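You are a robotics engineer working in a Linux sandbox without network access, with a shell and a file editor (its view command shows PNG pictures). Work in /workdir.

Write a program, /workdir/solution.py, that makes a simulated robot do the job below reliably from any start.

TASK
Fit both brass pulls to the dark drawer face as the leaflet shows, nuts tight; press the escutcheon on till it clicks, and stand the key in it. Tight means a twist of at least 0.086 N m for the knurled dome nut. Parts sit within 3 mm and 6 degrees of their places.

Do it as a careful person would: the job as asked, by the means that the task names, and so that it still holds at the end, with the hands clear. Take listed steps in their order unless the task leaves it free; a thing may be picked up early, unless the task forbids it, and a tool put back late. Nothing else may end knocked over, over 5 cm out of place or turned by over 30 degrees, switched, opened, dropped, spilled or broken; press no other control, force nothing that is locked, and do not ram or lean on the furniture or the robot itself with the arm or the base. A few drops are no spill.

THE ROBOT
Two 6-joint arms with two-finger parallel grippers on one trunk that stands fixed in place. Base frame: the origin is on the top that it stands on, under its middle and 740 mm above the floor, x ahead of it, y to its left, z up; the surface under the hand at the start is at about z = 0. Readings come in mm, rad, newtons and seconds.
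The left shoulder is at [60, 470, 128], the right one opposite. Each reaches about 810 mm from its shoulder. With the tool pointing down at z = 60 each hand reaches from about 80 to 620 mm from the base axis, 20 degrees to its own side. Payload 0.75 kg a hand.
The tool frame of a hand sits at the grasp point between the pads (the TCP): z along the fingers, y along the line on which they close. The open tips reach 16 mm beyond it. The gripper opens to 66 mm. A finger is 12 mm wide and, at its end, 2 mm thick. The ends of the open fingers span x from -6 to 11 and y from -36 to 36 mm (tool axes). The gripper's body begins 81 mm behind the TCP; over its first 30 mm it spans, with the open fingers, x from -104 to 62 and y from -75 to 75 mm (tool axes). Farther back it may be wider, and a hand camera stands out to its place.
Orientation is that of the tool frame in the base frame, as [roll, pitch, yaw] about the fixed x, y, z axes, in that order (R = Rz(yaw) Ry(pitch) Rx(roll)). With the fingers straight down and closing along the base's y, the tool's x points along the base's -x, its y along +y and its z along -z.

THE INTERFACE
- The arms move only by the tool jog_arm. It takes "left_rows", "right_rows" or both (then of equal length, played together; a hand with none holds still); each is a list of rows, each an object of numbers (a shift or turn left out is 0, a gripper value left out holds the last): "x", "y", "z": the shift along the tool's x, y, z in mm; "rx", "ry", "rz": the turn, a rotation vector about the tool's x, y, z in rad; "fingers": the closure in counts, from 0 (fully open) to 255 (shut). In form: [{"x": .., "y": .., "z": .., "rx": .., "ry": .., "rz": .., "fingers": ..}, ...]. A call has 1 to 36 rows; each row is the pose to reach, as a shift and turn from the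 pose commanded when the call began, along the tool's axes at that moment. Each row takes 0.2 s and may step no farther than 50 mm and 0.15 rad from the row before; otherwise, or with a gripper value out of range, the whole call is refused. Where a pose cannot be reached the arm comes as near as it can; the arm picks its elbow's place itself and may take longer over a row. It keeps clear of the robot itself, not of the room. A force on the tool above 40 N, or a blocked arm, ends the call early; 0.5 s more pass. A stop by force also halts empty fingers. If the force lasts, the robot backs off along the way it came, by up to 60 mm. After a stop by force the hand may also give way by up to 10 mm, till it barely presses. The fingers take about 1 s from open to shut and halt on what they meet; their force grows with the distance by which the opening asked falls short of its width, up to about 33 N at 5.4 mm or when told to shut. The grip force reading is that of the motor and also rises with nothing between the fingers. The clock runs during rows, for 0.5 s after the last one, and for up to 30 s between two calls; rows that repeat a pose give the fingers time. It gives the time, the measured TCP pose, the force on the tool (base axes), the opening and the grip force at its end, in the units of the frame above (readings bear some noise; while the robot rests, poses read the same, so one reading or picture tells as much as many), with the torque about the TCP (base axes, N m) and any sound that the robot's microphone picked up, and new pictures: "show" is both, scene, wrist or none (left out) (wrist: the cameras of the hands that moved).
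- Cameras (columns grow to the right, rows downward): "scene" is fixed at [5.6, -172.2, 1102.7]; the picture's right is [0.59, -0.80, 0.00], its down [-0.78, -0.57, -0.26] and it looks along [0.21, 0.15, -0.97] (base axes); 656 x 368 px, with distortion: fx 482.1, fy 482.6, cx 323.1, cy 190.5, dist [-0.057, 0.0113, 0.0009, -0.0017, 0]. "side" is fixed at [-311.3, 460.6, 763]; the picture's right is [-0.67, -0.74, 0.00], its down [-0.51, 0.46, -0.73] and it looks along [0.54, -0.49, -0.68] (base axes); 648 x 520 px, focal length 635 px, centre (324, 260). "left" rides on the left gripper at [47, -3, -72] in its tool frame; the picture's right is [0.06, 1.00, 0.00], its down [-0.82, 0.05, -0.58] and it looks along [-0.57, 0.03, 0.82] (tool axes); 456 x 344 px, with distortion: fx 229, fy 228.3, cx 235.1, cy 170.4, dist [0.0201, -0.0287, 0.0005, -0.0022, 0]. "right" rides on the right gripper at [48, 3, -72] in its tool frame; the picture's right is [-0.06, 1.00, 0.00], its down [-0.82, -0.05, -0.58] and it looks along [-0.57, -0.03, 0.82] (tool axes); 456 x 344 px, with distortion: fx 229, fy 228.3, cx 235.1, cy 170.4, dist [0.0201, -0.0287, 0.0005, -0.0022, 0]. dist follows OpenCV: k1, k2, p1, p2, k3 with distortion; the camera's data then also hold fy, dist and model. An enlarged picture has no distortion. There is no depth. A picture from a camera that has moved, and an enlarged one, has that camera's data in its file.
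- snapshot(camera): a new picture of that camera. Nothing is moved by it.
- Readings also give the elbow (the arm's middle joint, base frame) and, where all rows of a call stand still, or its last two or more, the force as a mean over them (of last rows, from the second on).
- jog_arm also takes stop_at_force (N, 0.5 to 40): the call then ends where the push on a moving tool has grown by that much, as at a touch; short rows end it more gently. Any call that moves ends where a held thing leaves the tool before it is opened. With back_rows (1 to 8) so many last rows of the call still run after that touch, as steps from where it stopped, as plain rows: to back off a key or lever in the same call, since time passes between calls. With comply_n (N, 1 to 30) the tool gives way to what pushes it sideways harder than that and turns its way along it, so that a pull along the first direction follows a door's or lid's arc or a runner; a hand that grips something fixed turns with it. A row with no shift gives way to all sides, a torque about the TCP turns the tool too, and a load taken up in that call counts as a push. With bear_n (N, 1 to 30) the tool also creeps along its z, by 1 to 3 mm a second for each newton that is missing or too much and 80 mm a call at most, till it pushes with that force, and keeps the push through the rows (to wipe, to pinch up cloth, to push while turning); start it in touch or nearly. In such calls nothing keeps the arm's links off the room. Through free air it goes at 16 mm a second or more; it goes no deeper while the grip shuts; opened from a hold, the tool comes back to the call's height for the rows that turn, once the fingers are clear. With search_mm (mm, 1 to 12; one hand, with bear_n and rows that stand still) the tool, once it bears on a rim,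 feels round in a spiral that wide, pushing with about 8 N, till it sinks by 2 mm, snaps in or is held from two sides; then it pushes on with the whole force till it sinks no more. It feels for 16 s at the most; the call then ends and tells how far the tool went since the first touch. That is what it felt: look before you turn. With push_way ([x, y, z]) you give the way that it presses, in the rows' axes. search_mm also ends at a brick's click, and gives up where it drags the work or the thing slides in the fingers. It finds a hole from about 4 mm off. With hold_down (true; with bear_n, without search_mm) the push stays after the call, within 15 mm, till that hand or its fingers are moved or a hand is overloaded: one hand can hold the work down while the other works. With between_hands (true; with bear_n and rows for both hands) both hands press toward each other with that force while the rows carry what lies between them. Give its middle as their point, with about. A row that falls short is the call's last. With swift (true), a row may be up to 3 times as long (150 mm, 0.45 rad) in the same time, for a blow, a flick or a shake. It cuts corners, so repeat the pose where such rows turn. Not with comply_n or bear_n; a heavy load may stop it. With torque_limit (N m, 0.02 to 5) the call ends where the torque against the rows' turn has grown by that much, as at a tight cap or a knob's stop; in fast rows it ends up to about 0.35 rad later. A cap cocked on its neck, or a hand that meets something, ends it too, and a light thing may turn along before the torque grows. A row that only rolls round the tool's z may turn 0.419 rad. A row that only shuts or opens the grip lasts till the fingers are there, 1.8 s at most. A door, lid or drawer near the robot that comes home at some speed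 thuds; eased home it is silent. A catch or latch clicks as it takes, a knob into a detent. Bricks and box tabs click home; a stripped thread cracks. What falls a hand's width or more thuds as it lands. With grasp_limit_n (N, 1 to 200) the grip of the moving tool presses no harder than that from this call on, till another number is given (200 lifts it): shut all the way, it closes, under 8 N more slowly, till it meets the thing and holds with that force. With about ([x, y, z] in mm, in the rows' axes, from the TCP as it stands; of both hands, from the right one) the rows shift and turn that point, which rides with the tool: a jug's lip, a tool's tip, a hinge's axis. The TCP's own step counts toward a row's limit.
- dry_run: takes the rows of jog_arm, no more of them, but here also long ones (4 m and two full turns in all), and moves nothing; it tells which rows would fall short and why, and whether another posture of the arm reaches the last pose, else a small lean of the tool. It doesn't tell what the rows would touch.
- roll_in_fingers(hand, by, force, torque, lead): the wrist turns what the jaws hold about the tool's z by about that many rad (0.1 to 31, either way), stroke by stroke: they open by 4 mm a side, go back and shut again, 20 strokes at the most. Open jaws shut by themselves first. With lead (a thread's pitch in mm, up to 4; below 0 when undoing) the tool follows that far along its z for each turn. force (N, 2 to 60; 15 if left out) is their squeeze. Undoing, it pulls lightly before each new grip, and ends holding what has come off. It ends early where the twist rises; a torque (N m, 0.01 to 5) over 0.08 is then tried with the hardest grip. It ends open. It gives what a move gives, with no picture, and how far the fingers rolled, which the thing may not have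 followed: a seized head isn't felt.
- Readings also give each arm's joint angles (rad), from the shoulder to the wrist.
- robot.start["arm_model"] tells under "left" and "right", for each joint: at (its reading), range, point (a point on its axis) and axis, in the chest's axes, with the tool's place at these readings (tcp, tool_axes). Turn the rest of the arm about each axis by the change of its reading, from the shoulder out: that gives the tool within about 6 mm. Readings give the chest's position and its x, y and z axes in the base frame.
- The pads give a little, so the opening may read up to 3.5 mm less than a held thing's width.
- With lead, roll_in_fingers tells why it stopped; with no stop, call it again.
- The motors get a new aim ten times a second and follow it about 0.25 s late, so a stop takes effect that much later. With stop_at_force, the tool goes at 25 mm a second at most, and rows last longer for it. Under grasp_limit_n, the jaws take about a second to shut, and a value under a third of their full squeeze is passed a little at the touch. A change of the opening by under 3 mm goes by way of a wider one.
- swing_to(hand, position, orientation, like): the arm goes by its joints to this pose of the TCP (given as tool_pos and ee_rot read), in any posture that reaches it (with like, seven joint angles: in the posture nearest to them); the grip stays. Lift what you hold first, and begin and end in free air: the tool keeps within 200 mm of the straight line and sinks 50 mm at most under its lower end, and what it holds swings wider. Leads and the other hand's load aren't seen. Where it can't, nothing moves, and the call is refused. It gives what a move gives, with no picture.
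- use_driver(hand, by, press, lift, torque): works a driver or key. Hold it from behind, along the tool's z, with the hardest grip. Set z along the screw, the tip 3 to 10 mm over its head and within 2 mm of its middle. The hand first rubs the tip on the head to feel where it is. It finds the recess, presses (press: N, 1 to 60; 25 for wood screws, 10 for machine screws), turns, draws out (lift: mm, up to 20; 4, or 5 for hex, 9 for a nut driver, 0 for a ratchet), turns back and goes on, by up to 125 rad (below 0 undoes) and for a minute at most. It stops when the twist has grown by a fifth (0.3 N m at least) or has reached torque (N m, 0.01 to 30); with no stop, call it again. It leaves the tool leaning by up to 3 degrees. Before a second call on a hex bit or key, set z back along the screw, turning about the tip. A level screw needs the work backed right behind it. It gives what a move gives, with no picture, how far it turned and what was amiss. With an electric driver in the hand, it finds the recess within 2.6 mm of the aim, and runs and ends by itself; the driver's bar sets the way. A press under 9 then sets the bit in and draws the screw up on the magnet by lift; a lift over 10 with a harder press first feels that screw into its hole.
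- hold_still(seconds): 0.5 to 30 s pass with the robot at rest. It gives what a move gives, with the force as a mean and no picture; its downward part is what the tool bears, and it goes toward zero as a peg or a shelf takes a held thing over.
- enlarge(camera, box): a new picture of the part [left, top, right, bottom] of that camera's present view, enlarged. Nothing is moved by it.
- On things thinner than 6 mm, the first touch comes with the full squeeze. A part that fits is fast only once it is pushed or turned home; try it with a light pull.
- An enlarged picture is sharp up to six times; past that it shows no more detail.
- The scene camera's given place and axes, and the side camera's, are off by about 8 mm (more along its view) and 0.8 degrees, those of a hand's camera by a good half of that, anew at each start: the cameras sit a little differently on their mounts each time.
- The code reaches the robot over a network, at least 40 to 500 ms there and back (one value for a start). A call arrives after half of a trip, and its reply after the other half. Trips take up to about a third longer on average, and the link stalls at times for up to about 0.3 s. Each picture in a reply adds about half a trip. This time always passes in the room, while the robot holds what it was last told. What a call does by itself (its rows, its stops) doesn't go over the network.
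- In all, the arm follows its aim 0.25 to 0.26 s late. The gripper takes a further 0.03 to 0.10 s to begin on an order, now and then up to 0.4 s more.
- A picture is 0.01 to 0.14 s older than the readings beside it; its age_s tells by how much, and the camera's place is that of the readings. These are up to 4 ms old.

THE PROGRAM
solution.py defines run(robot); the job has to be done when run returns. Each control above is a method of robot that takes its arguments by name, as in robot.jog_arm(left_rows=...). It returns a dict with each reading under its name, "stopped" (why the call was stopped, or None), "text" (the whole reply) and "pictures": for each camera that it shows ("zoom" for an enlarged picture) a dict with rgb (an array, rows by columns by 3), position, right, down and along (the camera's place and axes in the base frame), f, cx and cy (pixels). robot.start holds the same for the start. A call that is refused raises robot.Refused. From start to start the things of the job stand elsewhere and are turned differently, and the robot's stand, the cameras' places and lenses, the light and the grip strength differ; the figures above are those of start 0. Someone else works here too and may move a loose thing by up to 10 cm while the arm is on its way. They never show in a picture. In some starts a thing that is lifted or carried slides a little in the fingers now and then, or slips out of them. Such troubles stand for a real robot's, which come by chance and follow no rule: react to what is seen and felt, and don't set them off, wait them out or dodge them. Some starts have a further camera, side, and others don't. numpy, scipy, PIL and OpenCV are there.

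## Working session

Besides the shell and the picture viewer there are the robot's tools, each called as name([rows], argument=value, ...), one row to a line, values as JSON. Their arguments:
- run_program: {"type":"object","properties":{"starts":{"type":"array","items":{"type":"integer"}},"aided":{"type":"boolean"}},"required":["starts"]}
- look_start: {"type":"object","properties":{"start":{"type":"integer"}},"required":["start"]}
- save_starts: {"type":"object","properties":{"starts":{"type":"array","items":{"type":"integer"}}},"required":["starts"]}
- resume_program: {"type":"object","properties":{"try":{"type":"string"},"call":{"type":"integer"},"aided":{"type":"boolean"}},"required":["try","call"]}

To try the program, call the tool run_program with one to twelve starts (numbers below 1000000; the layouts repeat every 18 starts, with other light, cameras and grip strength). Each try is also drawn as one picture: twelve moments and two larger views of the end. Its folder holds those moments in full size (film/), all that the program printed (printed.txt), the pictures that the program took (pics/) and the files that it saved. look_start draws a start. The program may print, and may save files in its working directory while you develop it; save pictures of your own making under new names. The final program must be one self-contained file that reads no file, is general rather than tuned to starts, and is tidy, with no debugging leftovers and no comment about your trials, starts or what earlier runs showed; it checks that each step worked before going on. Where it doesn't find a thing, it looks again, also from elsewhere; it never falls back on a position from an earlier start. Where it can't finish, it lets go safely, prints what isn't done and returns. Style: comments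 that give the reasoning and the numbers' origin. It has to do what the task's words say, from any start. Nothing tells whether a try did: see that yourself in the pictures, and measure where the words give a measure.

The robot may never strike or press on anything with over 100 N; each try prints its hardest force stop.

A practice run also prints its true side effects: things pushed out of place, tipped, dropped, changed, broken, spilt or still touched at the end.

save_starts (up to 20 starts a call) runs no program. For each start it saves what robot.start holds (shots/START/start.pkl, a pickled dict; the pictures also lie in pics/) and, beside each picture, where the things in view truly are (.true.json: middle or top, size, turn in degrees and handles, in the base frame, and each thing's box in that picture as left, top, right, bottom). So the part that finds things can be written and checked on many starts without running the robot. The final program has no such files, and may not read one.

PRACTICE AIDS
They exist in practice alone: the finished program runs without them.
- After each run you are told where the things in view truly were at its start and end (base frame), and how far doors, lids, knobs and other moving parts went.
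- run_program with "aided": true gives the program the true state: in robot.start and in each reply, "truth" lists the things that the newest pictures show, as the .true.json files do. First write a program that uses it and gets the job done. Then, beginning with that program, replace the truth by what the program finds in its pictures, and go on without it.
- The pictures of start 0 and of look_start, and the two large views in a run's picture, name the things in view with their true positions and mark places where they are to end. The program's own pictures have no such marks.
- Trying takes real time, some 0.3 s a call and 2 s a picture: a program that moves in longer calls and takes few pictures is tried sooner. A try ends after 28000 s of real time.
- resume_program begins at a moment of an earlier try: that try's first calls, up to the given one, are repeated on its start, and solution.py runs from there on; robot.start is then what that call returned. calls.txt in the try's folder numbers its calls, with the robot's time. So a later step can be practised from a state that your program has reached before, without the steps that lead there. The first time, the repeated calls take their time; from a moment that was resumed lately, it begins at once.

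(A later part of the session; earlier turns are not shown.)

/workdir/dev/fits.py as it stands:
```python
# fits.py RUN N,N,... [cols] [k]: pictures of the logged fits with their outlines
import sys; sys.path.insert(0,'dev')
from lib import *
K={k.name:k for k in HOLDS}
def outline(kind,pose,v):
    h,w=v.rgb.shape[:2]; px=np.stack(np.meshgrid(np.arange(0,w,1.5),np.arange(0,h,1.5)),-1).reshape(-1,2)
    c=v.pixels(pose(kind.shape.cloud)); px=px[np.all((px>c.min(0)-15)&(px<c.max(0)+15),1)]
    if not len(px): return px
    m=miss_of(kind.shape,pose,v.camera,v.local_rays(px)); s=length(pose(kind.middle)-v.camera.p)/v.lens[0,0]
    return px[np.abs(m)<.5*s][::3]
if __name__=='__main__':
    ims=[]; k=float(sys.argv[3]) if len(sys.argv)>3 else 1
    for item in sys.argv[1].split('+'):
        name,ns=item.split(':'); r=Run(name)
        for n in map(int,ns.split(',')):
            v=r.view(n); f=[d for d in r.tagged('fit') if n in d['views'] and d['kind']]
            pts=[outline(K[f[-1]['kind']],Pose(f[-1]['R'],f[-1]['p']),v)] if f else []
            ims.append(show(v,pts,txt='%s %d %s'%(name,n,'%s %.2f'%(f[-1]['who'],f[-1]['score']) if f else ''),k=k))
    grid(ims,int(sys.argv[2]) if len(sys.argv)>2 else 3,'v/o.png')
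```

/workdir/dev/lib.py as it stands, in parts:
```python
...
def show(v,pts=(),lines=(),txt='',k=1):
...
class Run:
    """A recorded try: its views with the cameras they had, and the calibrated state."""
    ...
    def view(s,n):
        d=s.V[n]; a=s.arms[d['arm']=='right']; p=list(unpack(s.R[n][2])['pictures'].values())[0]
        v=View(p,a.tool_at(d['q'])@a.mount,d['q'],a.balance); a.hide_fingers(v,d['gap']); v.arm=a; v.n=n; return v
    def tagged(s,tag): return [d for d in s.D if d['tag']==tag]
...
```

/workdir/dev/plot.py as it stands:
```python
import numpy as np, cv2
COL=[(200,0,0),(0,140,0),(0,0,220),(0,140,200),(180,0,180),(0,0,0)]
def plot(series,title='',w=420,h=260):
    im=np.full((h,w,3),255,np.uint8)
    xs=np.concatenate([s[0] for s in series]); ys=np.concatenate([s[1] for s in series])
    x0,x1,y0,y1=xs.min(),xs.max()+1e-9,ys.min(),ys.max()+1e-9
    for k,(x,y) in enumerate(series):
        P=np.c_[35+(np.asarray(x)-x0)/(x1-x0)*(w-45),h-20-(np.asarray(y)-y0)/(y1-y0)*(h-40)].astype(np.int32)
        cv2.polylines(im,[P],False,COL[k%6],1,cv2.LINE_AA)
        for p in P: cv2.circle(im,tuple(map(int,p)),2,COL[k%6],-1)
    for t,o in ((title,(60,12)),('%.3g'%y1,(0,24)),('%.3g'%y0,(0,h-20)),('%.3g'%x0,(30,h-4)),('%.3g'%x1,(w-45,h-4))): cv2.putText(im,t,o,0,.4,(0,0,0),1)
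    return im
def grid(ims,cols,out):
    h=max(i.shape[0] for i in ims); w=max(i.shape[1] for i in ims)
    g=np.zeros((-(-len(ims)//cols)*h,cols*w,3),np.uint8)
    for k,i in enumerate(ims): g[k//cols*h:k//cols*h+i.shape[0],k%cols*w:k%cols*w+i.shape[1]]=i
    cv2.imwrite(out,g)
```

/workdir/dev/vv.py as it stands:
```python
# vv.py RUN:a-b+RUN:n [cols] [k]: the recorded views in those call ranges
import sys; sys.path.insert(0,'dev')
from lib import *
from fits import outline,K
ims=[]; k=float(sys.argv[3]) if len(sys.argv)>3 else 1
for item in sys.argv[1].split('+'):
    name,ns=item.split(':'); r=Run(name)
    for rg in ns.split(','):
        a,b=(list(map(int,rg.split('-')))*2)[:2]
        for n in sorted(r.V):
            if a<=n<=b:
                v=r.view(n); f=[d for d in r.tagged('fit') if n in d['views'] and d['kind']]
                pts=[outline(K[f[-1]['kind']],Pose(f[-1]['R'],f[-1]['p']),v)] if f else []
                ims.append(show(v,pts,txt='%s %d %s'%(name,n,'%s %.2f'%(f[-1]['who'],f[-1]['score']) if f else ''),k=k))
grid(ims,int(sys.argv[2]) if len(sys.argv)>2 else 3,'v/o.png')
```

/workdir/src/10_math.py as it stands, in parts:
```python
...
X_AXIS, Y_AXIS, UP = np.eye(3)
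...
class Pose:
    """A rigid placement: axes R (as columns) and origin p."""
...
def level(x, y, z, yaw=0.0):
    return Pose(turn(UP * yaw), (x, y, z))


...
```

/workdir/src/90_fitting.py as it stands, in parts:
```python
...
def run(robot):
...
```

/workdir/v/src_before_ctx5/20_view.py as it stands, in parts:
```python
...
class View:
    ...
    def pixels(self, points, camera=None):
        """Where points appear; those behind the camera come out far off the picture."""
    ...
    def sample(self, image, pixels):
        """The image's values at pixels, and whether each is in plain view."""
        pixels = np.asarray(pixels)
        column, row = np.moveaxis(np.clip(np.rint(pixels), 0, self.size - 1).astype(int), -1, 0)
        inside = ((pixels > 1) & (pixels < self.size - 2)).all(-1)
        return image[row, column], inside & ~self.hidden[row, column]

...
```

run_program(starts=[20,21,22,23,25,27,29,30,31,33,34,35])

```text
start 20: the program ran to its end; ended at 3442 s after 1300 calls; force stops 0; side effects: br key is still touched; picture: runs/024_start20/film.png
truly, at the start (base frame, mm): brass backplate middle [233.0, 416.0, 22.0], turned -80.0 degrees; brass bail middle [125.0, 94.0, 3.0], turned 9.0 degrees; brass backplate middle [307.0, 435.0, 22.0], turned -90.0 degrees; brass bail middle [347.0, 310.0, 12.0], turned 52.0 degrees; brass pivot collar middle [419.0, -211.0, 6.0], turned 101.0 degrees; brass pivot collar middle [335.0, -129.0, 6.0], turned 9.0 degrees; brass pivot collar middle [75.0, -294.0, 6.0], turned -102.0 degrees; brass pivot collar middle [130.0, -46.0, 6.0], turned -76.0 degrees; steel drawer key middle [313.0, -306.0, 41.0], turned -90.0 degrees; knurled dome nut middle [126.0, -175.0, 7.0], turned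 151.0 degrees; knurled dome nut middle [248.0, -196.0, 16.0], turned -83.0 degrees; knurled dome nut middle [335.0, -389.0, 7.0], turned -23.0 degrees; knurled dome nut middle [193.0, 45.0, 7.0], turned 168.0 degrees; brass escutcheon middle [311.0, -214.0, 20.0], turned -87.0 degrees; brasses leaflet middle [473.0, 32.0, 133.0], turned -86.0 degrees
truly, at the end (base frame, mm): brass backplate middle [271.0, -55.0, 39.0], turned -90.0 degrees; brass bail middle [249.0, -56.0, 40.0], turned -90.0 degrees; brass backplate middle [272.0, 155.0, 39.0], turned -90.0 degrees; brass bail middle [250.0, 155.0, 40.0], turned -90.0 degrees; brass pivot collar middle [270.0, -17.0, 44.0], turned 94.0 degrees; brass pivot collar middle [269.0, -94.0, 44.0], turned -54.0 degrees; brass pivot collar middle [269.0, 117.0, 44.0], turned 6.0 degrees; brass pivot collar middle [269.0, 193.0, 44.0], turned -26.0 degrees; steel drawer key middle [278.0, 52.0, 75.0], turned 90.0 degrees; knurled dome nut middle [269.0, -17.0, 58.0], turned -109.0 degrees; knurled dome nut middle [269.0, -93.0, 58.0], turned 24.0 degrees; knurled dome nut middle [269.0, 117.0, 58.0], turned -36.0 degrees; knurled dome nut middle [269.0, 193.0, 58.0], turned -121.0 degrees; brass escutcheon middle [279.0, 50.0, 37.0], turned -90.0 degrees; brasses leaflet middle [473.0, 32.0, 133.0], turned -86.0 degrees; work gloves middle [548.0, 499.0, 13.0], turned -70.0 degrees
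Trying again, as the bail is not on its seat.
Trying again, as there is no clear way for the right arm.
Trying again, as there is no clear way for the right arm.
Trying again, as there is no clear way for the right arm.
Trying again, as there is no clear way for the right arm.
Trying again, as there is no clear way for the right arm.
Trying again, as there is no clear way for the right arm.
Trying again, as the key does not go on.
eError('too many troubles')
                    ^^^^^^^^^^^^^^^^^^^^^^^^^^^^^^^^^^^^^^^
RuntimeError: too many troubles

start 21: the program ran to its end; ended at 1230 s after 418 calls; force stops 0; side effects: none; picture: runs/024_start21/film.png
truly, at the start (base frame, mm): brass backplate middle [285.0, 384.0, 21.0], turned -94.0 degrees; brass bail middle [172.0, 221.0, 3.0], turned -171.0 degrees; brass backplate middle [357.0, 385.0, 22.0], turned -90.0 degrees; brass bail middle [437.0, 331.0, 9.0], turned 83.0 degrees; brass pivot collar middle [293.0, -256.0, 15.0], turned 135.0 degrees; brass pivot collar middle [176.0, -355.0, 6.0], turned -133.0 degrees; brass pivot collar middle [209.0, -219.0, 8.0], turned -97.0 degrees; brass pivot collar middle [204.0, -381.0, 8.0], turned 94.0 degrees; steel drawer key middle [363.0, -356.0, 41.0], turned -90.0 degrees; knurled dome nut middle [491.0, -426.0, 7.0], turned -85.0 degrees; knurled dome nut middle [396.0, -41.0, 7.0], turned 86.0 degrees; knurled dome nut middle [117.0, -53.0, 7.0], turned -169.0 degrees; knurled dome nut middle [195.0, -170.0, 7.0], turned 71.0 degrees; brass escutcheon middle [364.0, -283.0, 19.0], turned -83.0 degrees; brasses leaflet middle [556.0, -52.0, 133.0], turned -91.0 degrees
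truly, at the end (base frame, mm): brass backplate middle [318.0, 337.0, 12.0], turned -106.0 degrees; brass bail middle [172.0, 221.0, 3.0], turned -171.0 degrees; brass backplate middle [357.0, 385.0, 22.0], turned -90.0 degrees; brass bail middle [437.0, 331.0, 9.0], turned 83.0 degrees; brass pivot collar middle [293.0, -256.0, 15.0], turned 135.0 degrees; brass pivot collar middle [176.0, -355.0, 6.0], turned -133.0 degrees; brass pivot collar middle [209.0, -219.0, 8.0], turned -97.0 degrees; brass pivot collar middle [204.0, -381.0, 8.0], turned 94.0 degrees; steel drawer key middle [363.0, -356.0, 41.0], turned -90.0 degrees; knurled dome nut middle [491.0, -426.0, 7.0], turned -85.0 degrees; knurled dome nut middle [396.0, -41.0, 7.0], turned 86.0 degrees; knurled dome nut middle [117.0, -53.0, 7.0], turned -169.0 degrees; knurled dome nut middle [195.0, -170.0, 7.0], turned 71.0 degrees; brass escutcheon middle [364.0, -283.0, 19.0], turned -83.0 degrees; work gloves middle [598.0, 449.0, 13.0], turned -70.0 degrees; magnifying glass middle [630.0, -460.0, 9.0], turned -115.0 degrees
Giving up, as no backplate is to be found.
Not done: backplate, 2 of 2.
Not done: bail, 2 of 2.
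Not done: collar, 4 of 4.
Not done: nut, 4 of 4.
Not done: escutcheon, 1 of 1.
Not done: key, 1 of 1.

start 22: the program ran to its end; ended at 4830 s after 1644 calls; force stops 0; side effects: br key is still touched; picture: runs/024_start22/film.png
truly, at the start (base frame, mm): brass backplate middle [272.0, 385.0, 22.0], turned -90.0 degrees; brass bail middle [353.0, 222.0, 18.0], turned 126.0 degrees; brass backplate middle [347.0, 365.0, 22.0], turned -83.0 degrees; brass bail middle [176.0, 335.0, 3.0], turned -17.0 degrees; brass pivot collar middle [141.0, -58.0, 6.0], turned 47.0 degrees; brass pivot collar middle [178.0, -342.0, 6.0], turned 42.0 degrees; brass pivot collar middle [91.0, -92.0, 6.0], turned -157.0 degrees; brass pivot collar middle [184.0, -260.0, 6.0], turned 39.0 degrees; steel drawer key middle [363.0, -356.0, 41.0], turned -90.0 degrees; knurled dome nut middle [384.0, 77.0, 7.0], turned 140.0 degrees; knurled dome nut middle [475.0, -216.0, 7.0], turned 20.0 degrees; knurled dome nut middle [294.0, -351.0, 16.0], turned -23.0 degrees; knurled dome nut middle [110.0, -271.0, 7.0], turned -1.0 degrees; brass escutcheon middle [311.0, -265.0, 10.0], turned -94.0 degrees; brasses leaflet middle [535.0, 40.0, 133.0], turned -97.0 degrees
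truly, at the end (base frame, mm): brass backplate middle [322.0, 104.0, 39.0], turned -90.0 degrees; brass bail middle [299.0, -105.0, 40.0], turned -90.0 degrees; brass backplate middle [321.0, -106.0, 39.0], turned -90.0 degrees; brass bail middle [300.0, 105.0, 40.0], turned -90.0 degrees; brass pivot collar middle [319.0, 143.0, 44.0], turned 86.0 degrees; brass pivot collar middle [318.0, -143.0, 44.0], turned 25.0 degrees; brass pivot collar middle [320.0, 67.0, 44.0], turned -172.0 degrees; brass pivot collar middle [319.0, -68.0, 44.0], turned 32.0 degrees; steel drawer key middle [327.0, 2.0, 74.0], turned 90.0 degrees; knurled dome nut middle [319.0, 143.0, 58.0], turned 52.0 degrees; knurled dome nut middle [319.0, 67.0, 58.0], turned 51.0 degrees; knurled dome nut middle [319.0, -143.0, 58.0], turned 123.0 degrees; knurled dome nut middle [319.0, -67.0, 58.0], turned 115.0 degrees; brass escutcheon middle [328.0, 0.0, 37.0], turned -91.0 degrees; brasses leaflet middle [535.0, 40.0, 133.0], turned -97.0 degrees; work gloves middle [598.0, 449.0, 13.0], turned -70.0 degrees
Trying again, as the left arm stopped: stopped in row 1 (left hand): the held thing left the tool; the commanded pose is now the measured one.
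Trying again, as the left arm stopped: stopped in row 10 (left hand): the held thing left the tool; the commanded pose is now the measured one.
Trying again, as the key sticks above its seat.
Trying again, as the key does not go on.
Trying again, as the key does not go on.
Trying again, as the key does not go on.
Trying again, as the key does not go on.
Trying again, as the key does not go on.
eError('too many troubles')
                    ^^^^^^^^^^^^^^^^^^^^^^^^^^^^^^^^^^^^^^^
RuntimeError: too many troubles

start 23: the simulator could not run this start; take another

start 25: the program ran to its end; ended at 2785 s after 953 calls; force stops 0; side effects: none; picture: runs/024_start25/film.png
truly, at the start (base frame, mm): brass backplate middle [272.0, 285.0, 22.0], turned -90.0 degrees; brass bail middle [168.0, 32.0, 3.0], turned 64.0 degrees; brass backplate middle [369.0, 271.0, 21.0], turned -85.0 degrees; brass bail middle [190.0, 286.0, 7.0], turned -6.0 degrees; brass pivot collar middle [391.0, -99.0, 6.0], turned 159.0 degrees; brass pivot collar middle [213.0, -170.0, 6.0], turned -93.0 degrees; brass pivot collar middle [294.0, -368.0, 15.0], turned -99.0 degrees; brass pivot collar middle [315.0, -428.0, 15.0], turned 178.0 degrees; steel drawer key middle [363.0, -456.0, 41.0], turned -90.0 degrees; knurled dome nut middle [37.0, -330.0, 7.0], turned 2.0 degrees; knurled dome nut middle [195.0, -277.0, 7.0], turned -77.0 degrees; knurled dome nut middle [541.0, -407.0, 7.0], turned 40.0 degrees; knurled dome nut middle [475.0, -457.0, 7.0], turned 104.0 degrees; brass escutcheon middle [362.0, -350.0, 20.0], turned -95.0 degrees; work gloves middle [598.0, 349.0, 13.0], turned -70.0 degrees; brasses leaflet middle [563.0, -97.0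, 133.0], turned -83.0 degrees
truly, at the end (base frame, mm): brass backplate middle [322.0, 5.0, 39.0], turned -90.0 degrees; brass bail middle [298.0, -206.0, 40.0], turned -90.0 degrees; brass backplate middle [321.0, -205.0, 39.0], turned -90.0 degrees; brass bail middle [300.0, 5.0, 40.0], turned -90.0 degrees; brass pivot collar middle [319.0, -34.0, 44.0], turned -98.0 degrees; brass pivot collar middle [319.0, -167.0, 44.0], turned -80.0 degrees; brass pivot collar middle [318.0, -243.0, 44.0], turned -143.0 degrees; steel drawer key middle [328.0, -99.0, 48.0], turned -91.0 degrees; knurled dome nut middle [319.0, -33.0, 58.0], turned 46.0 degrees; knurled dome nut middle [319.0, 43.0, 58.0], turned -177.0 degrees; knurled dome nut middle [319.0, -167.0, 58.0], turned -178.0 degrees; knurled dome nut middle [319.0, -243.0, 58.0], turned -84.0 degrees; brass escutcheon middle [328.0, -100.0, 37.0], turned -90.0 degrees; work gloves middle [598.0, 349.0, 13.0], turned -70.0 degrees; magnifying glass middle [630.0, -560.0, 9.0], turned -115.0 degrees; brasses leaflet middle [563.0, -97.0, 133.0], turned -83.0 degrees
Trying again, as the collar is not where it was seen.
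Trying again, as the right arm stopped: stopped in row 13 (right hand): the held thing left the tool; the commanded pose is now the measured one.
Trying again, as the fingers land on something beside the escutcheon.

start 27: the simulator could not run this start; take another

start 29: the program ran to its end; ended at 2722 s after 968 calls; force stops 0; side effects: none; picture: runs/024_start29/film.png
truly, at the start (base frame, mm): brass backplate middle [275.0, 420.0, 22.0], turned -94.0 degrees; brass bail middle [193.0, 65.0, 3.0], turned -32.0 degrees; brass backplate middle [366.0, 417.0, 22.0], turned -82.0 degrees; brass bail middle [343.0, 247.0, 9.0], turned 7.0 degrees; brass pivot collar middle [235.0, -3.0, 6.0], turned 73.0 degrees; brass pivot collar middle [407.0, -441.0, 6.0], turned 157.0 degrees; brass pivot collar middle [96.0, -16.0, 6.0], turned -86.0 degrees; brass pivot collar middle [322.0, -416.0, 6.0], turned -13.0 degrees; steel drawer key middle [363.0, -306.0, 41.0], turned -90.0 degrees; knurled dome nut middle [414.0, -10.0, 7.0], turned -97.0 degrees; knurled dome nut middle [476.0, -322.0, 7.0], turned -10.0 degrees; knurled dome nut middle [120.0, -355.0, 7.0], turned -77.0 degrees; knurled dome nut middle [193.0, -101.0, 7.0], turned 101.0 degrees; brass escutcheon middle [283.0, -220.0, 10.0], turned -56.0 degrees; magnifying glass middle [630.0, -410.0, 9.0], turned -115.0 degrees; brasses leaflet middle [581.0, 56.0, 133.0], turned -84.0 degrees
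truly, at the end (base frame, mm): brass backplate middle [321.0, 155.0, 39.0], turned -90.0 degrees; brass bail middle [299.0, -55.0, 40.0], turned -89.0 degrees; brass backplate middle [320.0, -56.0, 39.0], turned -90.0 degrees; brass bail middle [299.0, 155.0, 40.0], turned -90.0 degrees; brass pivot collar middle [319.0, 193.0, 44.0], turned -161.0 degrees; brass pivot collar middle [318.0, -93.0, 44.0], turned -149.0 degrees; brass pivot collar middle [319.0, 116.0, 44.0], turned -74.0 degrees; brass pivot collar middle [320.0, -17.0, 44.0], turned 36.0 degrees; steel drawer key middle [326.0, 51.0, 48.0], turned -91.0 degrees; knurled dome nut middle [319.0, 193.0, 58.0], turned 112.0 degrees; knurled dome nut middle [319.0, -93.0, 58.0], turned -150.0 degrees; knurled dome nut middle [319.0, -17.0, 58.0], turned -151.0 degrees; knurled dome nut middle [319.0, 117.0, 58.0], turned 143.0 degrees; brass escutcheon middle [328.0, 50.0, 37.0], turned -90.0 degrees; work gloves middle [598.0, 499.0, 13.0], turned -70.0 degrees; magnifying glass middle [630.0, -410.0, 9.0], turned -115.0 degrees
Trying again, as the right arm stopped: stopped in row 10 (right hand): the held thing left the tool; the commanded pose is now the measured one.
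Trying again, as the left arm stopped: stopped in row 1 (left hand): the held thing left the tool; the commanded pose is now the measured one.
Trying again, as the left arm stopped: stopped in row 3 (left hand): the held thing left the tool; the commanded pose is now the measured one.
Trying again, as the fingers land on something beside the escutcheon.

start 30: the program ran to its end; ended at 2918 s after 1029 calls; force stops 0; side effects: br key is still touched; picture: runs/024_start30/film.png
truly, at the start (base frame, mm): brass backplate middle [287.0, 468.0, 21.0], turned -92.0 degrees; brass bail middle [210.0, 180.0, 3.0], turned -80.0 degrees; brass backplate middle [367.0, 467.0, 22.0], turned -95.0 degrees; brass bail middle [227.0, 344.0, 15.0], turned -36.0 degrees; brass pivot collar middle [213.0, 7.0, 6.0], turned -173.0 degrees; brass pivot collar middle [98.0, -208.0, 6.0], turned -42.0 degrees; brass pivot collar middle [162.0, -350.0, 6.0], turned 28.0 degrees; brass pivot collar middle [497.0, -252.0, 6.0], turned 71.0 degrees; steel drawer key middle [363.0, -256.0, 41.0], turned -90.0 degrees; knurled dome nut middle [409.0, 63.0, 7.0], turned -60.0 degrees; knurled dome nut middle [277.0, -98.0, 7.0], turned -114.0 degrees; knurled dome nut middle [75.0, -58.0, 7.0], turned -86.0 degrees; knurled dome nut middle [399.0, 21.0, 7.0], turned 98.0 degrees; brass escutcheon middle [358.0, -208.0, 10.0], turned -92.0 degrees; brasses leaflet middle [557.0, 113.0, 133.0], turned -84.0 degrees; work gloves middle [598.0, 549.0, 13.0], turned -70.0 degrees
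truly, at the end (base frame, mm): brass backplate middle [320.0, -4.0, 39.0], turned -90.0 degrees; brass bail middle [299.0, -6.0, 40.0], turned -90.0 degrees; brass backplate middle [321.0, 204.0, 39.0], turned -90.0 degrees; brass bail middle [300.0, 205.0, 40.0], turned -90.0 degrees; brass pivot collar middle [319.0, 243.0, 44.0], turned -156.0 degrees; brass pivot collar middle [319.0, 167.0, 44.0], turned -97.0 degrees; brass pivot collar middle [319.0, 33.0, 44.0], turned -173.0 degrees; brass pivot collar middle [319.0, -44.0, 44.0], turned 34.0 degrees; steel drawer key middle [286.0, 78.0, 90.0], turned 90.0 degrees; knurled dome nut middle [319.0, 33.0, 58.0], turned -179.0 degrees; knurled dome nut middle [319.0, -43.0, 58.0], turned 164.0 degrees; knurled dome nut middle [319.0, 167.0, 58.0], turned 52.0 degrees; knurled dome nut middle [319.0, 243.0, 58.0], turned -24.0 degrees; brass escutcheon middle [329.0, 100.0, 37.0], turned -90.0 degrees; brasses leaflet middle [557.0, 113.0, 133.0], turned -84.0 degrees; work gloves middle [598.0, 549.0, 13.0], turned -70.0 degrees
Trying again, as the fingers shut to 0.0 mm, which is not a backplate.
Trying again, as the bail has slipped in the fingers.
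Trying again, as the left arm stopped: stopped in row 1 (left hand): the held thing left the tool; the commanded pose is now the measured one.
Trying again, as the bail is not where it was seen.
Trying again, as the right arm stopped: stopped in row 13 (right hand): the held thing left the tool; the commanded pose is now the measured one.
Trying again, as the left arm stopped: stopped in row 8 (left hand): the held thing left the tool; the commanded pose is now the measured one.
Trying again, as the key has shifted in the fingers.
Trying again, as the key has shifted in the fingers.
eError('too many troubles')
                    ^^^^^^^^^^^^^^^^^^^^^^^^^^^^^^^^^^^^^^^
RuntimeError: too many troubles

start 31: the simulator could not run this start; take another

start 33: the simulator could not run this start; take another

start 34: the program ran to its end; ended at 3217 s after 1194 calls; force stops 0; side effects: none; picture: runs/024_start34/film.png
truly, at the start (base frame, mm): brass backplate middle [222.0, 485.0, 22.0], turned -90.0 degrees; brass bail middle [353.0, 346.0, 16.0], turned -155.0 degrees; brass backplate middle [321.0, 482.0, 21.0], turned -97.0 degrees; brass bail middle [137.0, 310.0, 3.0], turned 100.0 degrees; brass pivot collar middle [313.0, -377.0, 6.0], turned -100.0 degrees; brass pivot collar middle [148.0, 58.0, 6.0], turned 179.0 degrees; brass pivot collar middle [271.0, -331.0, 6.0], turned 68.0 degrees; brass pivot collar middle [112.0, -205.0, 6.0], turned -139.0 degrees; steel drawer key middle [313.0, -256.0, 41.0], turned -90.0 degrees; knurled dome nut middle [93.0, 64.0, 7.0], turned 149.0 degrees; knurled dome nut middle [167.0, 16.0, 7.0], turned 44.0 degrees; knurled dome nut middle [143.0, -158.0, 7.0],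 turned -7.0 degrees; knurled dome nut middle [389.0, -27.0, 7.0], turned 69.0 degrees; brass escutcheon middle [247.0, -168.0, 10.0], turned -75.0 degrees; magnifying glass middle [580.0, -360.0, 9.0], turned -115.0 degrees; brasses leaflet middle [532.0, 151.0, 133.0], turned -89.0 degrees
truly, at the end (base frame, mm): brass backplate middle [272.0, 205.0, 39.0], turned -90.0 degrees; brass bail middle [250.0, 205.0, 40.0], turned -90.0 degrees; brass backplate middle [271.0, -5.0, 39.0], turned -90.0 degrees; brass bail middle [249.0, -5.0, 40.0], turned -90.0 degrees; brass pivot collar middle [269.0, -43.0, 44.0], turned -65.0 degrees; brass pivot collar middle [270.0, 167.0, 44.0], turned -148.0 degrees; brass pivot collar middle [268.0, 243.0, 44.0], turned 64.0 degrees; brass pivot collar middle [269.0, 33.0, 44.0], turned -137.0 degrees; steel drawer key middle [276.0, 101.0, 48.0], turned -90.0 degrees; knurled dome nut middle [269.0, 33.0, 58.0], turned 134.0 degrees; knurled dome nut middle [269.0, 167.0, 58.0], turned -158.0 degrees; knurled dome nut middle [269.0, -43.0, 58.0], turned 124.0 degrees; knurled dome nut middle [269.0, 243.0, 58.0], turned 102.0 degrees; brass escutcheon middle [278.0, 100.0, 37.0], turned -90.0 degrees; work gloves middle [548.0, 549.0, 13.0], turned -70.0 degrees; magnifying glass middle [580.0, -360.0, 9.0], turned -115.0 degrees
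Trying again, as the fingers land on something beside the bail.
Trying again, as the bail is not where it was seen.
Trying again, as the fingers land on something beside the collar.
Trying again, as the collar does not go on.

start 35: the program ran to its end; ended at 2713 s after 990 calls; force stops 0; side effects: none; picture: runs/024_start35/film.png
truly, at the start (base frame, mm): brass backplate middle [222.0, 335.0, 22.0], turned -90.0 degrees; brass bail middle [317.0, 170.0, 17.0], turned -62.0 degrees; brass backplate middle [321.0, 324.0, 21.0], turned -80.0 degrees; brass bail middle [138.0, 53.0, 3.0], turned -44.0 degrees; brass pivot collar middle [257.0, -332.0, 15.0], turned 179.0 degrees; brass pivot collar middle [206.0, -309.0, 15.0], turned -16.0 degrees; brass pivot collar middle [389.0, -316.0, 6.0], turned -136.0 degrees; brass pivot collar middle [361.0, -156.0, 6.0], turned -169.0 degrees; steel drawer key middle [313.0, -406.0, 41.0], turned -90.0 degrees; knurled dome nut middle [366.0, -230.0, 7.0], turned 83.0 degrees; knurled dome nut middle [210.0, -356.0, 16.0], turned -33.0 degrees; knurled dome nut middle [138.0, -90.0, 7.0], turned 163.0 degrees; knurled dome nut middle [132.0, -193.0, 7.0], turned 146.0 degrees; brass escutcheon middle [312.0, -318.0, 20.0], turned -78.0 degrees; brasses leaflet middle [510.0, -20.0, 133.0], turned -92.0 degrees; magnifying glass middle [580.0, -510.0, 9.0], turned -115.0 degrees
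truly, at the end (base frame, mm): brass backplate middle [271.0, 55.0, 39.0], turned -90.0 degrees; brass bail middle [249.0, 54.0, 40.0], turned -90.0 degrees; brass backplate middle [270.0, -156.0, 39.0], turned -90.0 degrees; brass bail middle [249.0, -155.0, 40.0], turned -90.0 degrees; brass pivot collar middle [269.0, -194.0, 44.0], turned -151.0 degrees; brass pivot collar middle [269.0, 16.0, 44.0], turned -3.0 degrees; brass pivot collar middle [269.0, -117.0, 44.0], turned -57.0 degrees; brass pivot collar middle [269.0, 93.0, 44.0], turned 5.0 degrees; steel drawer key middle [276.0, -51.0, 48.0], turned -91.0 degrees; knurled dome nut middle [269.0, -117.0, 58.0], turned 171.0 degrees; knurled dome nut middle [269.0, -193.0, 58.0], turned 115.0 degrees; knurled dome nut middle [269.0, 93.0, 58.0], turned -39.0 degrees; knurled dome nut middle [269.0, 17.0, 58.0], turned -94.0 degrees; brass escutcheon middle [279.0, -50.0, 37.0], turned -90.0 degrees; work gloves middle [548.0, 399.0, 13.0], turned -70.0 degrees; magnifying glass middle [580.0, -510.0, 9.0], turned -115.0 degrees
Trying again, as the left arm stopped: stopped in row 7 (left hand): the held thing left the tool; the commanded pose is now the measured one.
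Trying again, as the right arm stopped: stopped in row 9 (right hand): the held thing left the tool; the commanded pose is now the measured one.
Trying again, as the right arm stopped: stopped in row 4 (right hand): the held thing left the tool; the commanded pose is now the measured one.
Trying again, as the right arm stopped: stopped in row 13 (right hand): the held thing left the tool; the commanded pose is now the measured one.
Trying again, as the right arm stopped: stopped in row 7 (right hand): the held thing left the tool; the commanded pose is now the measured one.
Trying again, as the left arm stopped: stopped in row 4 (left hand): the held thing left the tool; the commanded pose is now the measured one.
Trying again, as the left arm stopped: stopped in row 13 (left hand): the held thing left the tool; the commanded pose is now the measured one.
Trying again, as the left arm stopped: stopped in row 13 (left hand): the held thing left the tool; the commanded pose is now the measured one.
```

```bash
cd /workdir
for s in 20 22 25 29 30 34 35; do echo "== $s"; grep -E "TROUBLE|PICK|PUT|  held|MOUNT" runs/024_start$s/log.txt | grep -B3 "left the tool\|slipped\|0.0 mm" | grep -v "^--" | sed 's/; the commanded.*//; s/TROUBLE the [a-z]* arm stopped: stopped in/XX/' | cut -c1-105; done
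```

```text
== 20
== 22
[232 635]  PICK bail left [331.8 225.4  12.3] y128 t25 tool t25 q5 0.0
[243 674]   held [  4.5 -38.   14.5] y1 t179 gap 6.7 25.7
[243 674]  PUT bail left [227.3 -13.4   2.2] y-97 t1 tool t-0
[245 686] XX row 1 (left hand): the held thing left the tool
[783 2383]  PICK nut left [383.1  91.2  -1. ] y0 t0 tool t-0 q5 2.3
[796 2424]   held [-0.2  0.  16.4] y-0 t179 gap 13.6 26.2
[796 2424]  MOUNT nut left [315.8 155.3  50.5]
[871 2668] XX row 10 (left hand): the held thing left the tool
== 25
[416 1238]  PICK nut right [ 479.5 -454.2   -0.7] y0 t0 tool t-0 q5 0.0
[427 1269]   held [-1.5  0.  16. ] y-180 t179 gap 12.8 32.9
[427 1269]  MOUNT nut right [ 323.1 -241.4   50.5]
[497 1494] XX row 13 (right hand): the held thing left the tool
== 29
[586 1616]  PICK nut right [ 485.5 -315.1   -1.4] y0 t0 tool t-0 q5 1.0
[596 1643]   held [ 0.   0.  16.8] y150 t180 gap 12.8 21.2
[596 1643]  MOUNT nut right [325.  -88.2  50.5]
[656 1823] XX row 10 (right hand): the held thing left the tool
[689 1918]  PICK nut left [212.4   0.1   0. ] y-104 t0 tool t-0 q5 -0.2
[698 1946]   held [ 0.9  0.  16.7] y-136 t180 gap 13.1 21.0
[698 1946]  MOUNT nut left [322.7 121.7  50.5]
[757 2129] XX row 1 (left hand): the held thing left the tool
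[795 2225]  PICK nut left [186.7  29.8  -0.3] y-0 t0 tool t-0 q5 0.3
[804 2253]   held [ 0.1  0.  16.5] y90 t179 gap 13.0 21.1
[804 2253]  MOUNT nut left [321.8 197.7  50.5]
[865 2456] XX row 3 (left hand): the held thing left the tool
== 30
[116 269]   held [ 3.7 -2.  14. ] y-180 t180 gap 49.0 32.2
[116 269]  MOUNT backplate left [313.9 211.8  36. ]
[140 327]  PICK backplate left [274.  474.2  18.7] y-91 t23 tool t20 q5 -1.7
[155 372] TROUBLE the fingers shut to 0.0 mm, which is not a backplate
[215 521]   held [ 3.2 38.  12.4] y-179 t179 gap 7.0 32.2
[215 521]  MOUNT bail left [313.9 211.8  40. ]
[239 588]  PICK bail left [225.1 187.9   2.2] y-79 t4 tool t4 q5 0.2
[248 615] TROUBLE the bail has slipped in the fingers
[249 617] XX row 1 (left hand): the held thing left the tool
[581 1556]  PICK nut right [278.  -91.8  -0.7] y0 t0 tool t-0 q5 2.6
[591 1586]   held [ 0.8 -0.  16.7] y90 t180 gap 12.9 32.8
[591 1586]  MOUNT nut right [318.7 -36.2  50.5]
[658 1796] XX row 13 (right hand): the held thing left the tool
[788 2202]  PICK nut left [173.7  57.   -1.4] y0 t0 tool t-0 q5 0.2
[797 2231]   held [ 0.3 -0.  17. ] y90 t179 gap 13.2 31.9
[797 2231]  MOUNT nut left [314.6 173.8  50.5]
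[857 2430] XX row 8 (left hand): the held thing left the tool
== 34
== 35
[225 542]  PICK bail left [151.7 166.3   2.2] y-78 t3 tool t3 q5 0.1
[235 571]   held [ 3.9 38.  12.2] y-180 t180 gap 7.2 21.9
[235 571]  MOUNT bail left [268.5  60.3  40. ]
[236 575] XX row 7 (left hand): the held thing left the tool
[511 1352]  PICK nut right [ 215.1 -351.3    8. ] y0 t0 tool t-0 q5 0.2
[527 1404]   held [-0.1  0.  16.6] y-150 t179 gap 12.8 21.5
[527 1404]  MOUNT nut right [ 271.8 -187.7   50.5]
[586 1587] XX row 9 (right hand): the held thing left the tool
[606 1637]  PICK nut right [ 369.2 -223.7   -1.2] y-0 t0 tool t-0 q5 -0.8
[615 1660]   held [-0.2 -0.  16.7] y-90 t179 gap 13.6 22.1
[615 1660]  MOUNT nut right [ 270.8 -111.7   50.5]
[676 1846] XX row 4 (right hand): the held thing left the tool
[695 1895] XX row 13 (right hand): the held thing left the tool
[714 1942]  PICK nut right [ 134.9 -189.3   -0.5] y-0 t0 tool t-0 q5 -0.2
[726 1974]   held [ 0.  -0.  16.5] y-90 t179 gap 13.1 22.4
[726 1974]  MOUNT nut right [269.   22.3  50.5]
[785 2150] XX row 7 (right hand): the held thing left the tool
[807 2205]  PICK nut left [139.9 -86.3  -0.1] y0 t0 tool t-0 q5 0.2
[819 2246]   held [ 1.2  0.  16.3] y90 t180 gap 13.2 22.0
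[819 2246]  MOUNT nut left [268.   98.3  50.5]
[884 2446] XX row 4 (left hand): the held thing left the tool
[901 2489] XX row 13 (left hand): the held thing left the tool
[916 2528] XX row 13 (left hand): the held thing left the tool
```

```bash
cd /workdir && grep -vE "sink|settle" runs/024_start21/log.txt | cut -c1-170 | head -50
```

```text
[104 206]  sighted right [ 368. -356.   55.] 19 -> (array([ 370., -356.,   55.]), 25)
[107 211]  identify ['key'] [ 370. -356.   55.] -> 0.85 key [ 368.  -356.2   10.7] y90 t1
[107 211] stock b212,-219/17 b359,385/107 b496,-425/14 b176,216/70 b201,-171/15 b300,-256/21 b435,331/74 b181,-355/20 b208,-382/18 b123,-54/16 b374,-282/49 b290,387/104 b
[107 211] face [319.1   0.1  36. ] y-90 t0 cpu 97
[107 211] CHECK backplate
[110 223]  sighted left [291. 387.  10.] 105 -> None
[112 229]  sighted left [359. 386.  10.] 107 -> (array([360., 383.,  10.]), 117)
[115 236]  identify ['bac', 'bai'] [360. 383.  10.] -> 0.69 backplate [357.8 386.   19.7] y-90 t1
[117 247]  sighted left [359. 386.  10.] 107 -> (array([352., 381.,  10.]), 124)
[120 253]  identify ['bac', 'bai'] [352. 381.  10.] -> 0.66 backplate [357.4 386.2  19.5] y-90 t2
[122 264]  sighted left [359. 386.  10.] 107 -> (array([343., 360.,  10.]), 165)
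[125 271]  identify [] [343. 360.  10.] -> 0.00 None None
[127 276]  sighted left [435. 332.  10.] 75 -> (array([433., 333.,  10.]), 73)
[130 281]  identify ['bac', 'bai', 'esc'] [433. 333.  10.] -> 0.94 bail [421.6 334.3  15.3] y84 t16
[133 295]  sighted right [ 374. -283.   10.] 50 -> (array([ 369., -278.,   10.]), 59)
[136 300]  identify ['bac', 'bai', 'esc'] [ 369. -278.   10.] -> 0.95 escutcheon [ 368.  -282.4   18.9] y-83 t22
[139 314]  sighted left [176. 216.  10.] 70 -> (array([176., 218.,  10.]), 70)
[142 320]  identify ['bac', 'bai', 'esc'] [176. 218.  10.] -> 0.97 bail [178.3 201.1   2.9] y-171 t2
[145 332]  sighted right [ 497. -425.   10.] 15 -> (array([ 495., -426.,   10.]), 16)
[148 338]  identify ['col', 'nut'] [ 495. -426.   10.] -> 0.95 nut [ 497.  -425.7   -1.6] y0 t0
[150 350]  sighted right [ 209. -383.   10.] 18 -> (array([ 208., -383.,   10.]), 19)
[153 357]  identify ['col', 'nut'] [ 208. -383.   10.] -> 0.86 collar [ 216.9 -381.7    7.2] y-85 t89
[155 369]  sighted right [ 182. -355.   10.] 20 -> (array([ 181., -356.,   10.]), 19)
[158 375]  identify ['col', 'nut'] [ 181. -356.   10.] -> 0.98 collar [ 181.6 -356.    -0.3] y0 t0
[160 388]  sighted right [ 301. -257.   10.] 21 -> (array([ 301., -255.,   10.]), 21)
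[163 393]  identify ['col', 'nut'] [ 301. -255.   10.] -> 0.98 collar [ 298.4 -255.9    8.1] y0 t0
[165 405]  sighted right [ 213. -220.   10.] 18 -> (array([ 213., -220.,   10.]), 19)
[168 410]  identify ['col', 'nut'] [ 213. -220.   10.] -> 0.88 collar [ 220.9 -220.4    7.7] y-97 t89
[170 422]  sighted right [ 201. -172.   10.] 15 -> (array([ 200., -172.,   10.]), 16)
[173 428]  identify ['col', 'nut'] [ 200. -172.   10.] -> 0.97 nut [ 200.3 -170.8   -0.9] y0 t0
[175 438]  sighted right [123. -54.  10.] 17 -> (array([122., -55.,  10.]), 15)
[178 444]  identify ['col', 'nut'] [122. -55.  10.] -> 0.89 nut [121.4 -53.9  -1.7] y-0 t0
[180 456]  sighted right [397. -43.  10.] 21 -> (array([399., -42.,  10.]), 16)
[183 462]  identify ['col', 'nut'] [399. -42.  10.] -> 0.92 nut [400.2 -40.7  -0. ] y0 t0
[221 567]  sighted right [ 370. -356.   55.] 21 -> (array([ 370., -357.,   55.]), 26)
[224 573]  identify ['key'] [ 370. -357.   55.] -> 0.90 key [ 367.3 -355.3   10.5] y90 t2
[224 573] stock b212,-219/18 b338,362/164 b176,216/70 b496,-425/14 b200,-171/14 b436,332/72 b123,-54/15 b208,-382/18 b300,-257/21 b182,-355/20 b373,-282/48 b397,-44/22 s3
[227 584]  sighted left [339. 362.  10.] 165 -> (array([340., 362.,  10.]), 167)
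[230 590]  identify [] [340. 362.  10.] -> 0.00 None None
[232 594]  sighted left [339. 362.  10.] 165 -> (array([340., 366.,  10.]), 172)
[235 600]  identify [] [340. 366.  10.] -> 0.00 None None
[237 605]  sighted left [339. 362.  10.] 165 -> (array([343., 361.,  10.]), 166)
[240 611]  identify [] [343. 361.  10.] -> 0.00 None None
[242 617]  sighted left [436. 332.  10.] 73 -> (array([434., 333.,  10.]), 73)
[245 622]  identify ['bac', 'bai', 'esc'] [434. 333.  10.] -> 0.95 bail [421.5 334.2  15.6] y84 t16
[248 637]  sighted right [ 374. -283.   10.] 49 -> (array([ 371., -278.,   10.]), 59)
[251 643]  identify ['bac', 'bai', 'esc'] [ 371. -278.   10.] -> 0.95 escutcheon [ 367.9 -282.4   18.5] y-83 t22
[254 665]  sighted left [176. 216.  10.] 71 -> (array([176., 218.,  10.]), 70)
[257 670]  identify ['bac', 'bai', 'esc'] [176. 218.  10.] -> 0.95 bail [178.4 200.9   2.7] y-171 t2
[260 685]  sighted right [ 496. -426.   10.] 15 -> (array([ 495., -427.,   10.]), 16)
```

```bash
cd /workdir && ls -la --time-style=+%H:%M runs/024_start*/log.txt runs/024_start*/film.png | awk '{print $6,$7}' | tr '\n' ' '; ls runs | tail -14 | tr '\n' ' '; python dev/vv.py 024_start21:108-125,227-230 4 0.7
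```

```text
00:00 runs/024_start20/film.png 08:12 runs/024_start20/log.txt 00:00 runs/024_start21/film.png 07:16 runs/024_start21/log.txt 00:00 runs/024_start22/film.png 08:45 runs/024_start22/log.txt 00:00 runs/024_start25/film.png 07:54 runs/024_start25/log.txt 00:00 runs/024_start29/film.png 07:55 runs/024_start29/log.txt 00:00 runs/024_start30/film.png 07:59 runs/024_start30/log.txt 00:00 runs/024_start34/film.png 08:07 runs/024_start34/log.txt 00:00 runs/024_start35/film.png 07:54 runs/024_start35/log.txt 022_start16 023_start13 024_start20 024_start21 024_start22 024_start23 024_start25 024_start27 024_start29 024_start30 024_start31 024_start33 024_start34 024_start35 
```

View /workdir/v/o.png

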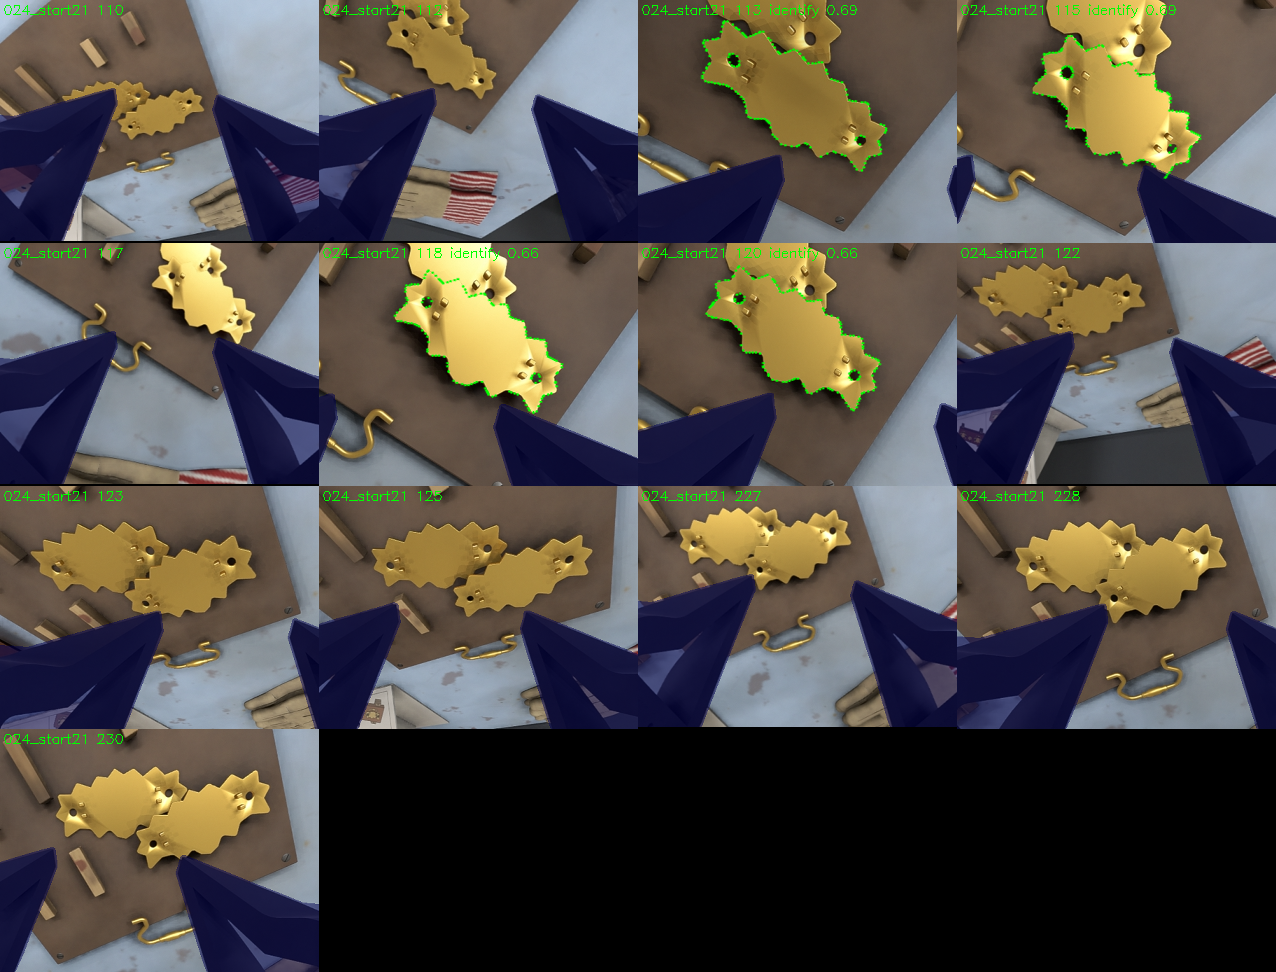

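```bash
cd /workdir && ls runs/024_start23 runs/024_start27; for s in 20 21 22 25 29 30 34 35; do grep -h "identify \['key" runs/024_start$s/log.txt | head -1 | cut -c1-100; done; cat > dev/t36.py <<'E'
from lib import *
ims=[]
for s in (20,21,22,25,29,30,34,35):
    r=Run('024_start%d'%s); d=[d for d in r.tagged('fit') if d['who']=='identify' and d['kind']=='key'][0]; pose=Pose(d['R'],d['p'])
    if pose.yaw>0: pose=pose@level(0,0,0,np.pi)
    for n in d['views']:
        v=r.view(n); P=[v.pixels(pose([(0,-y,17) for y in (5,6.5,8)])),v.pixels(pose([(0,y,17) for y in (5,6.5,8)]))]
        L=[v.sample(v.light,p)[0].mean() for p in P]; ims.append(show(v,P,txt='%d %d z%.1f slot %.0f other %.0f'%(s,n,pose.p[2],*L),k=.7))
grid(ims,4,'v/o.png')
E
python dev/t36.py
```

```text
runs/024_start23:
data.pkl
pics
printed.txt
rec.pkl
solution.py

runs/024_start27:
data.pkl
pics
printed.txt
rec.pkl
solution.py
[104 217]  identify ['key'] [ 319. -304.   55.] -> 0.88 key [ 317.6 -304.    11. ] y90 t1
[107 211]  identify ['key'] [ 370. -356.   55.] -> 0.85 key [ 368.  -356.2   10.7] y90 t1
[104 253]  identify ['key'] [ 375. -342.   55.] -> 0.88 key [ 375.8 -342.7   12.3] y91 t1
[98 222]  identify ['key'] [ 368. -456.   55.] -> 0.84 key [ 367.1 -453.2   11. ] y90 t2
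[106 222]  identify ['key'] [ 371. -300.   55.] -> 0.90 key [ 370.  -299.4   10.4] y91 t3
[101 206]  identify ['key'] [ 368. -247.   55.] -> 0.82 key [ 366.3 -247.6   11.8] y91 t2
[104 233]  identify ['key'] [ 313. -248.   55.] -> 0.91 key [ 314.2 -248.3   11.7] y91 t1
[104 212]  identify ['key'] [ 320. -399.   55.] -> 0.84 key [ 316.6 -401.1   11.3] y90 t2
```

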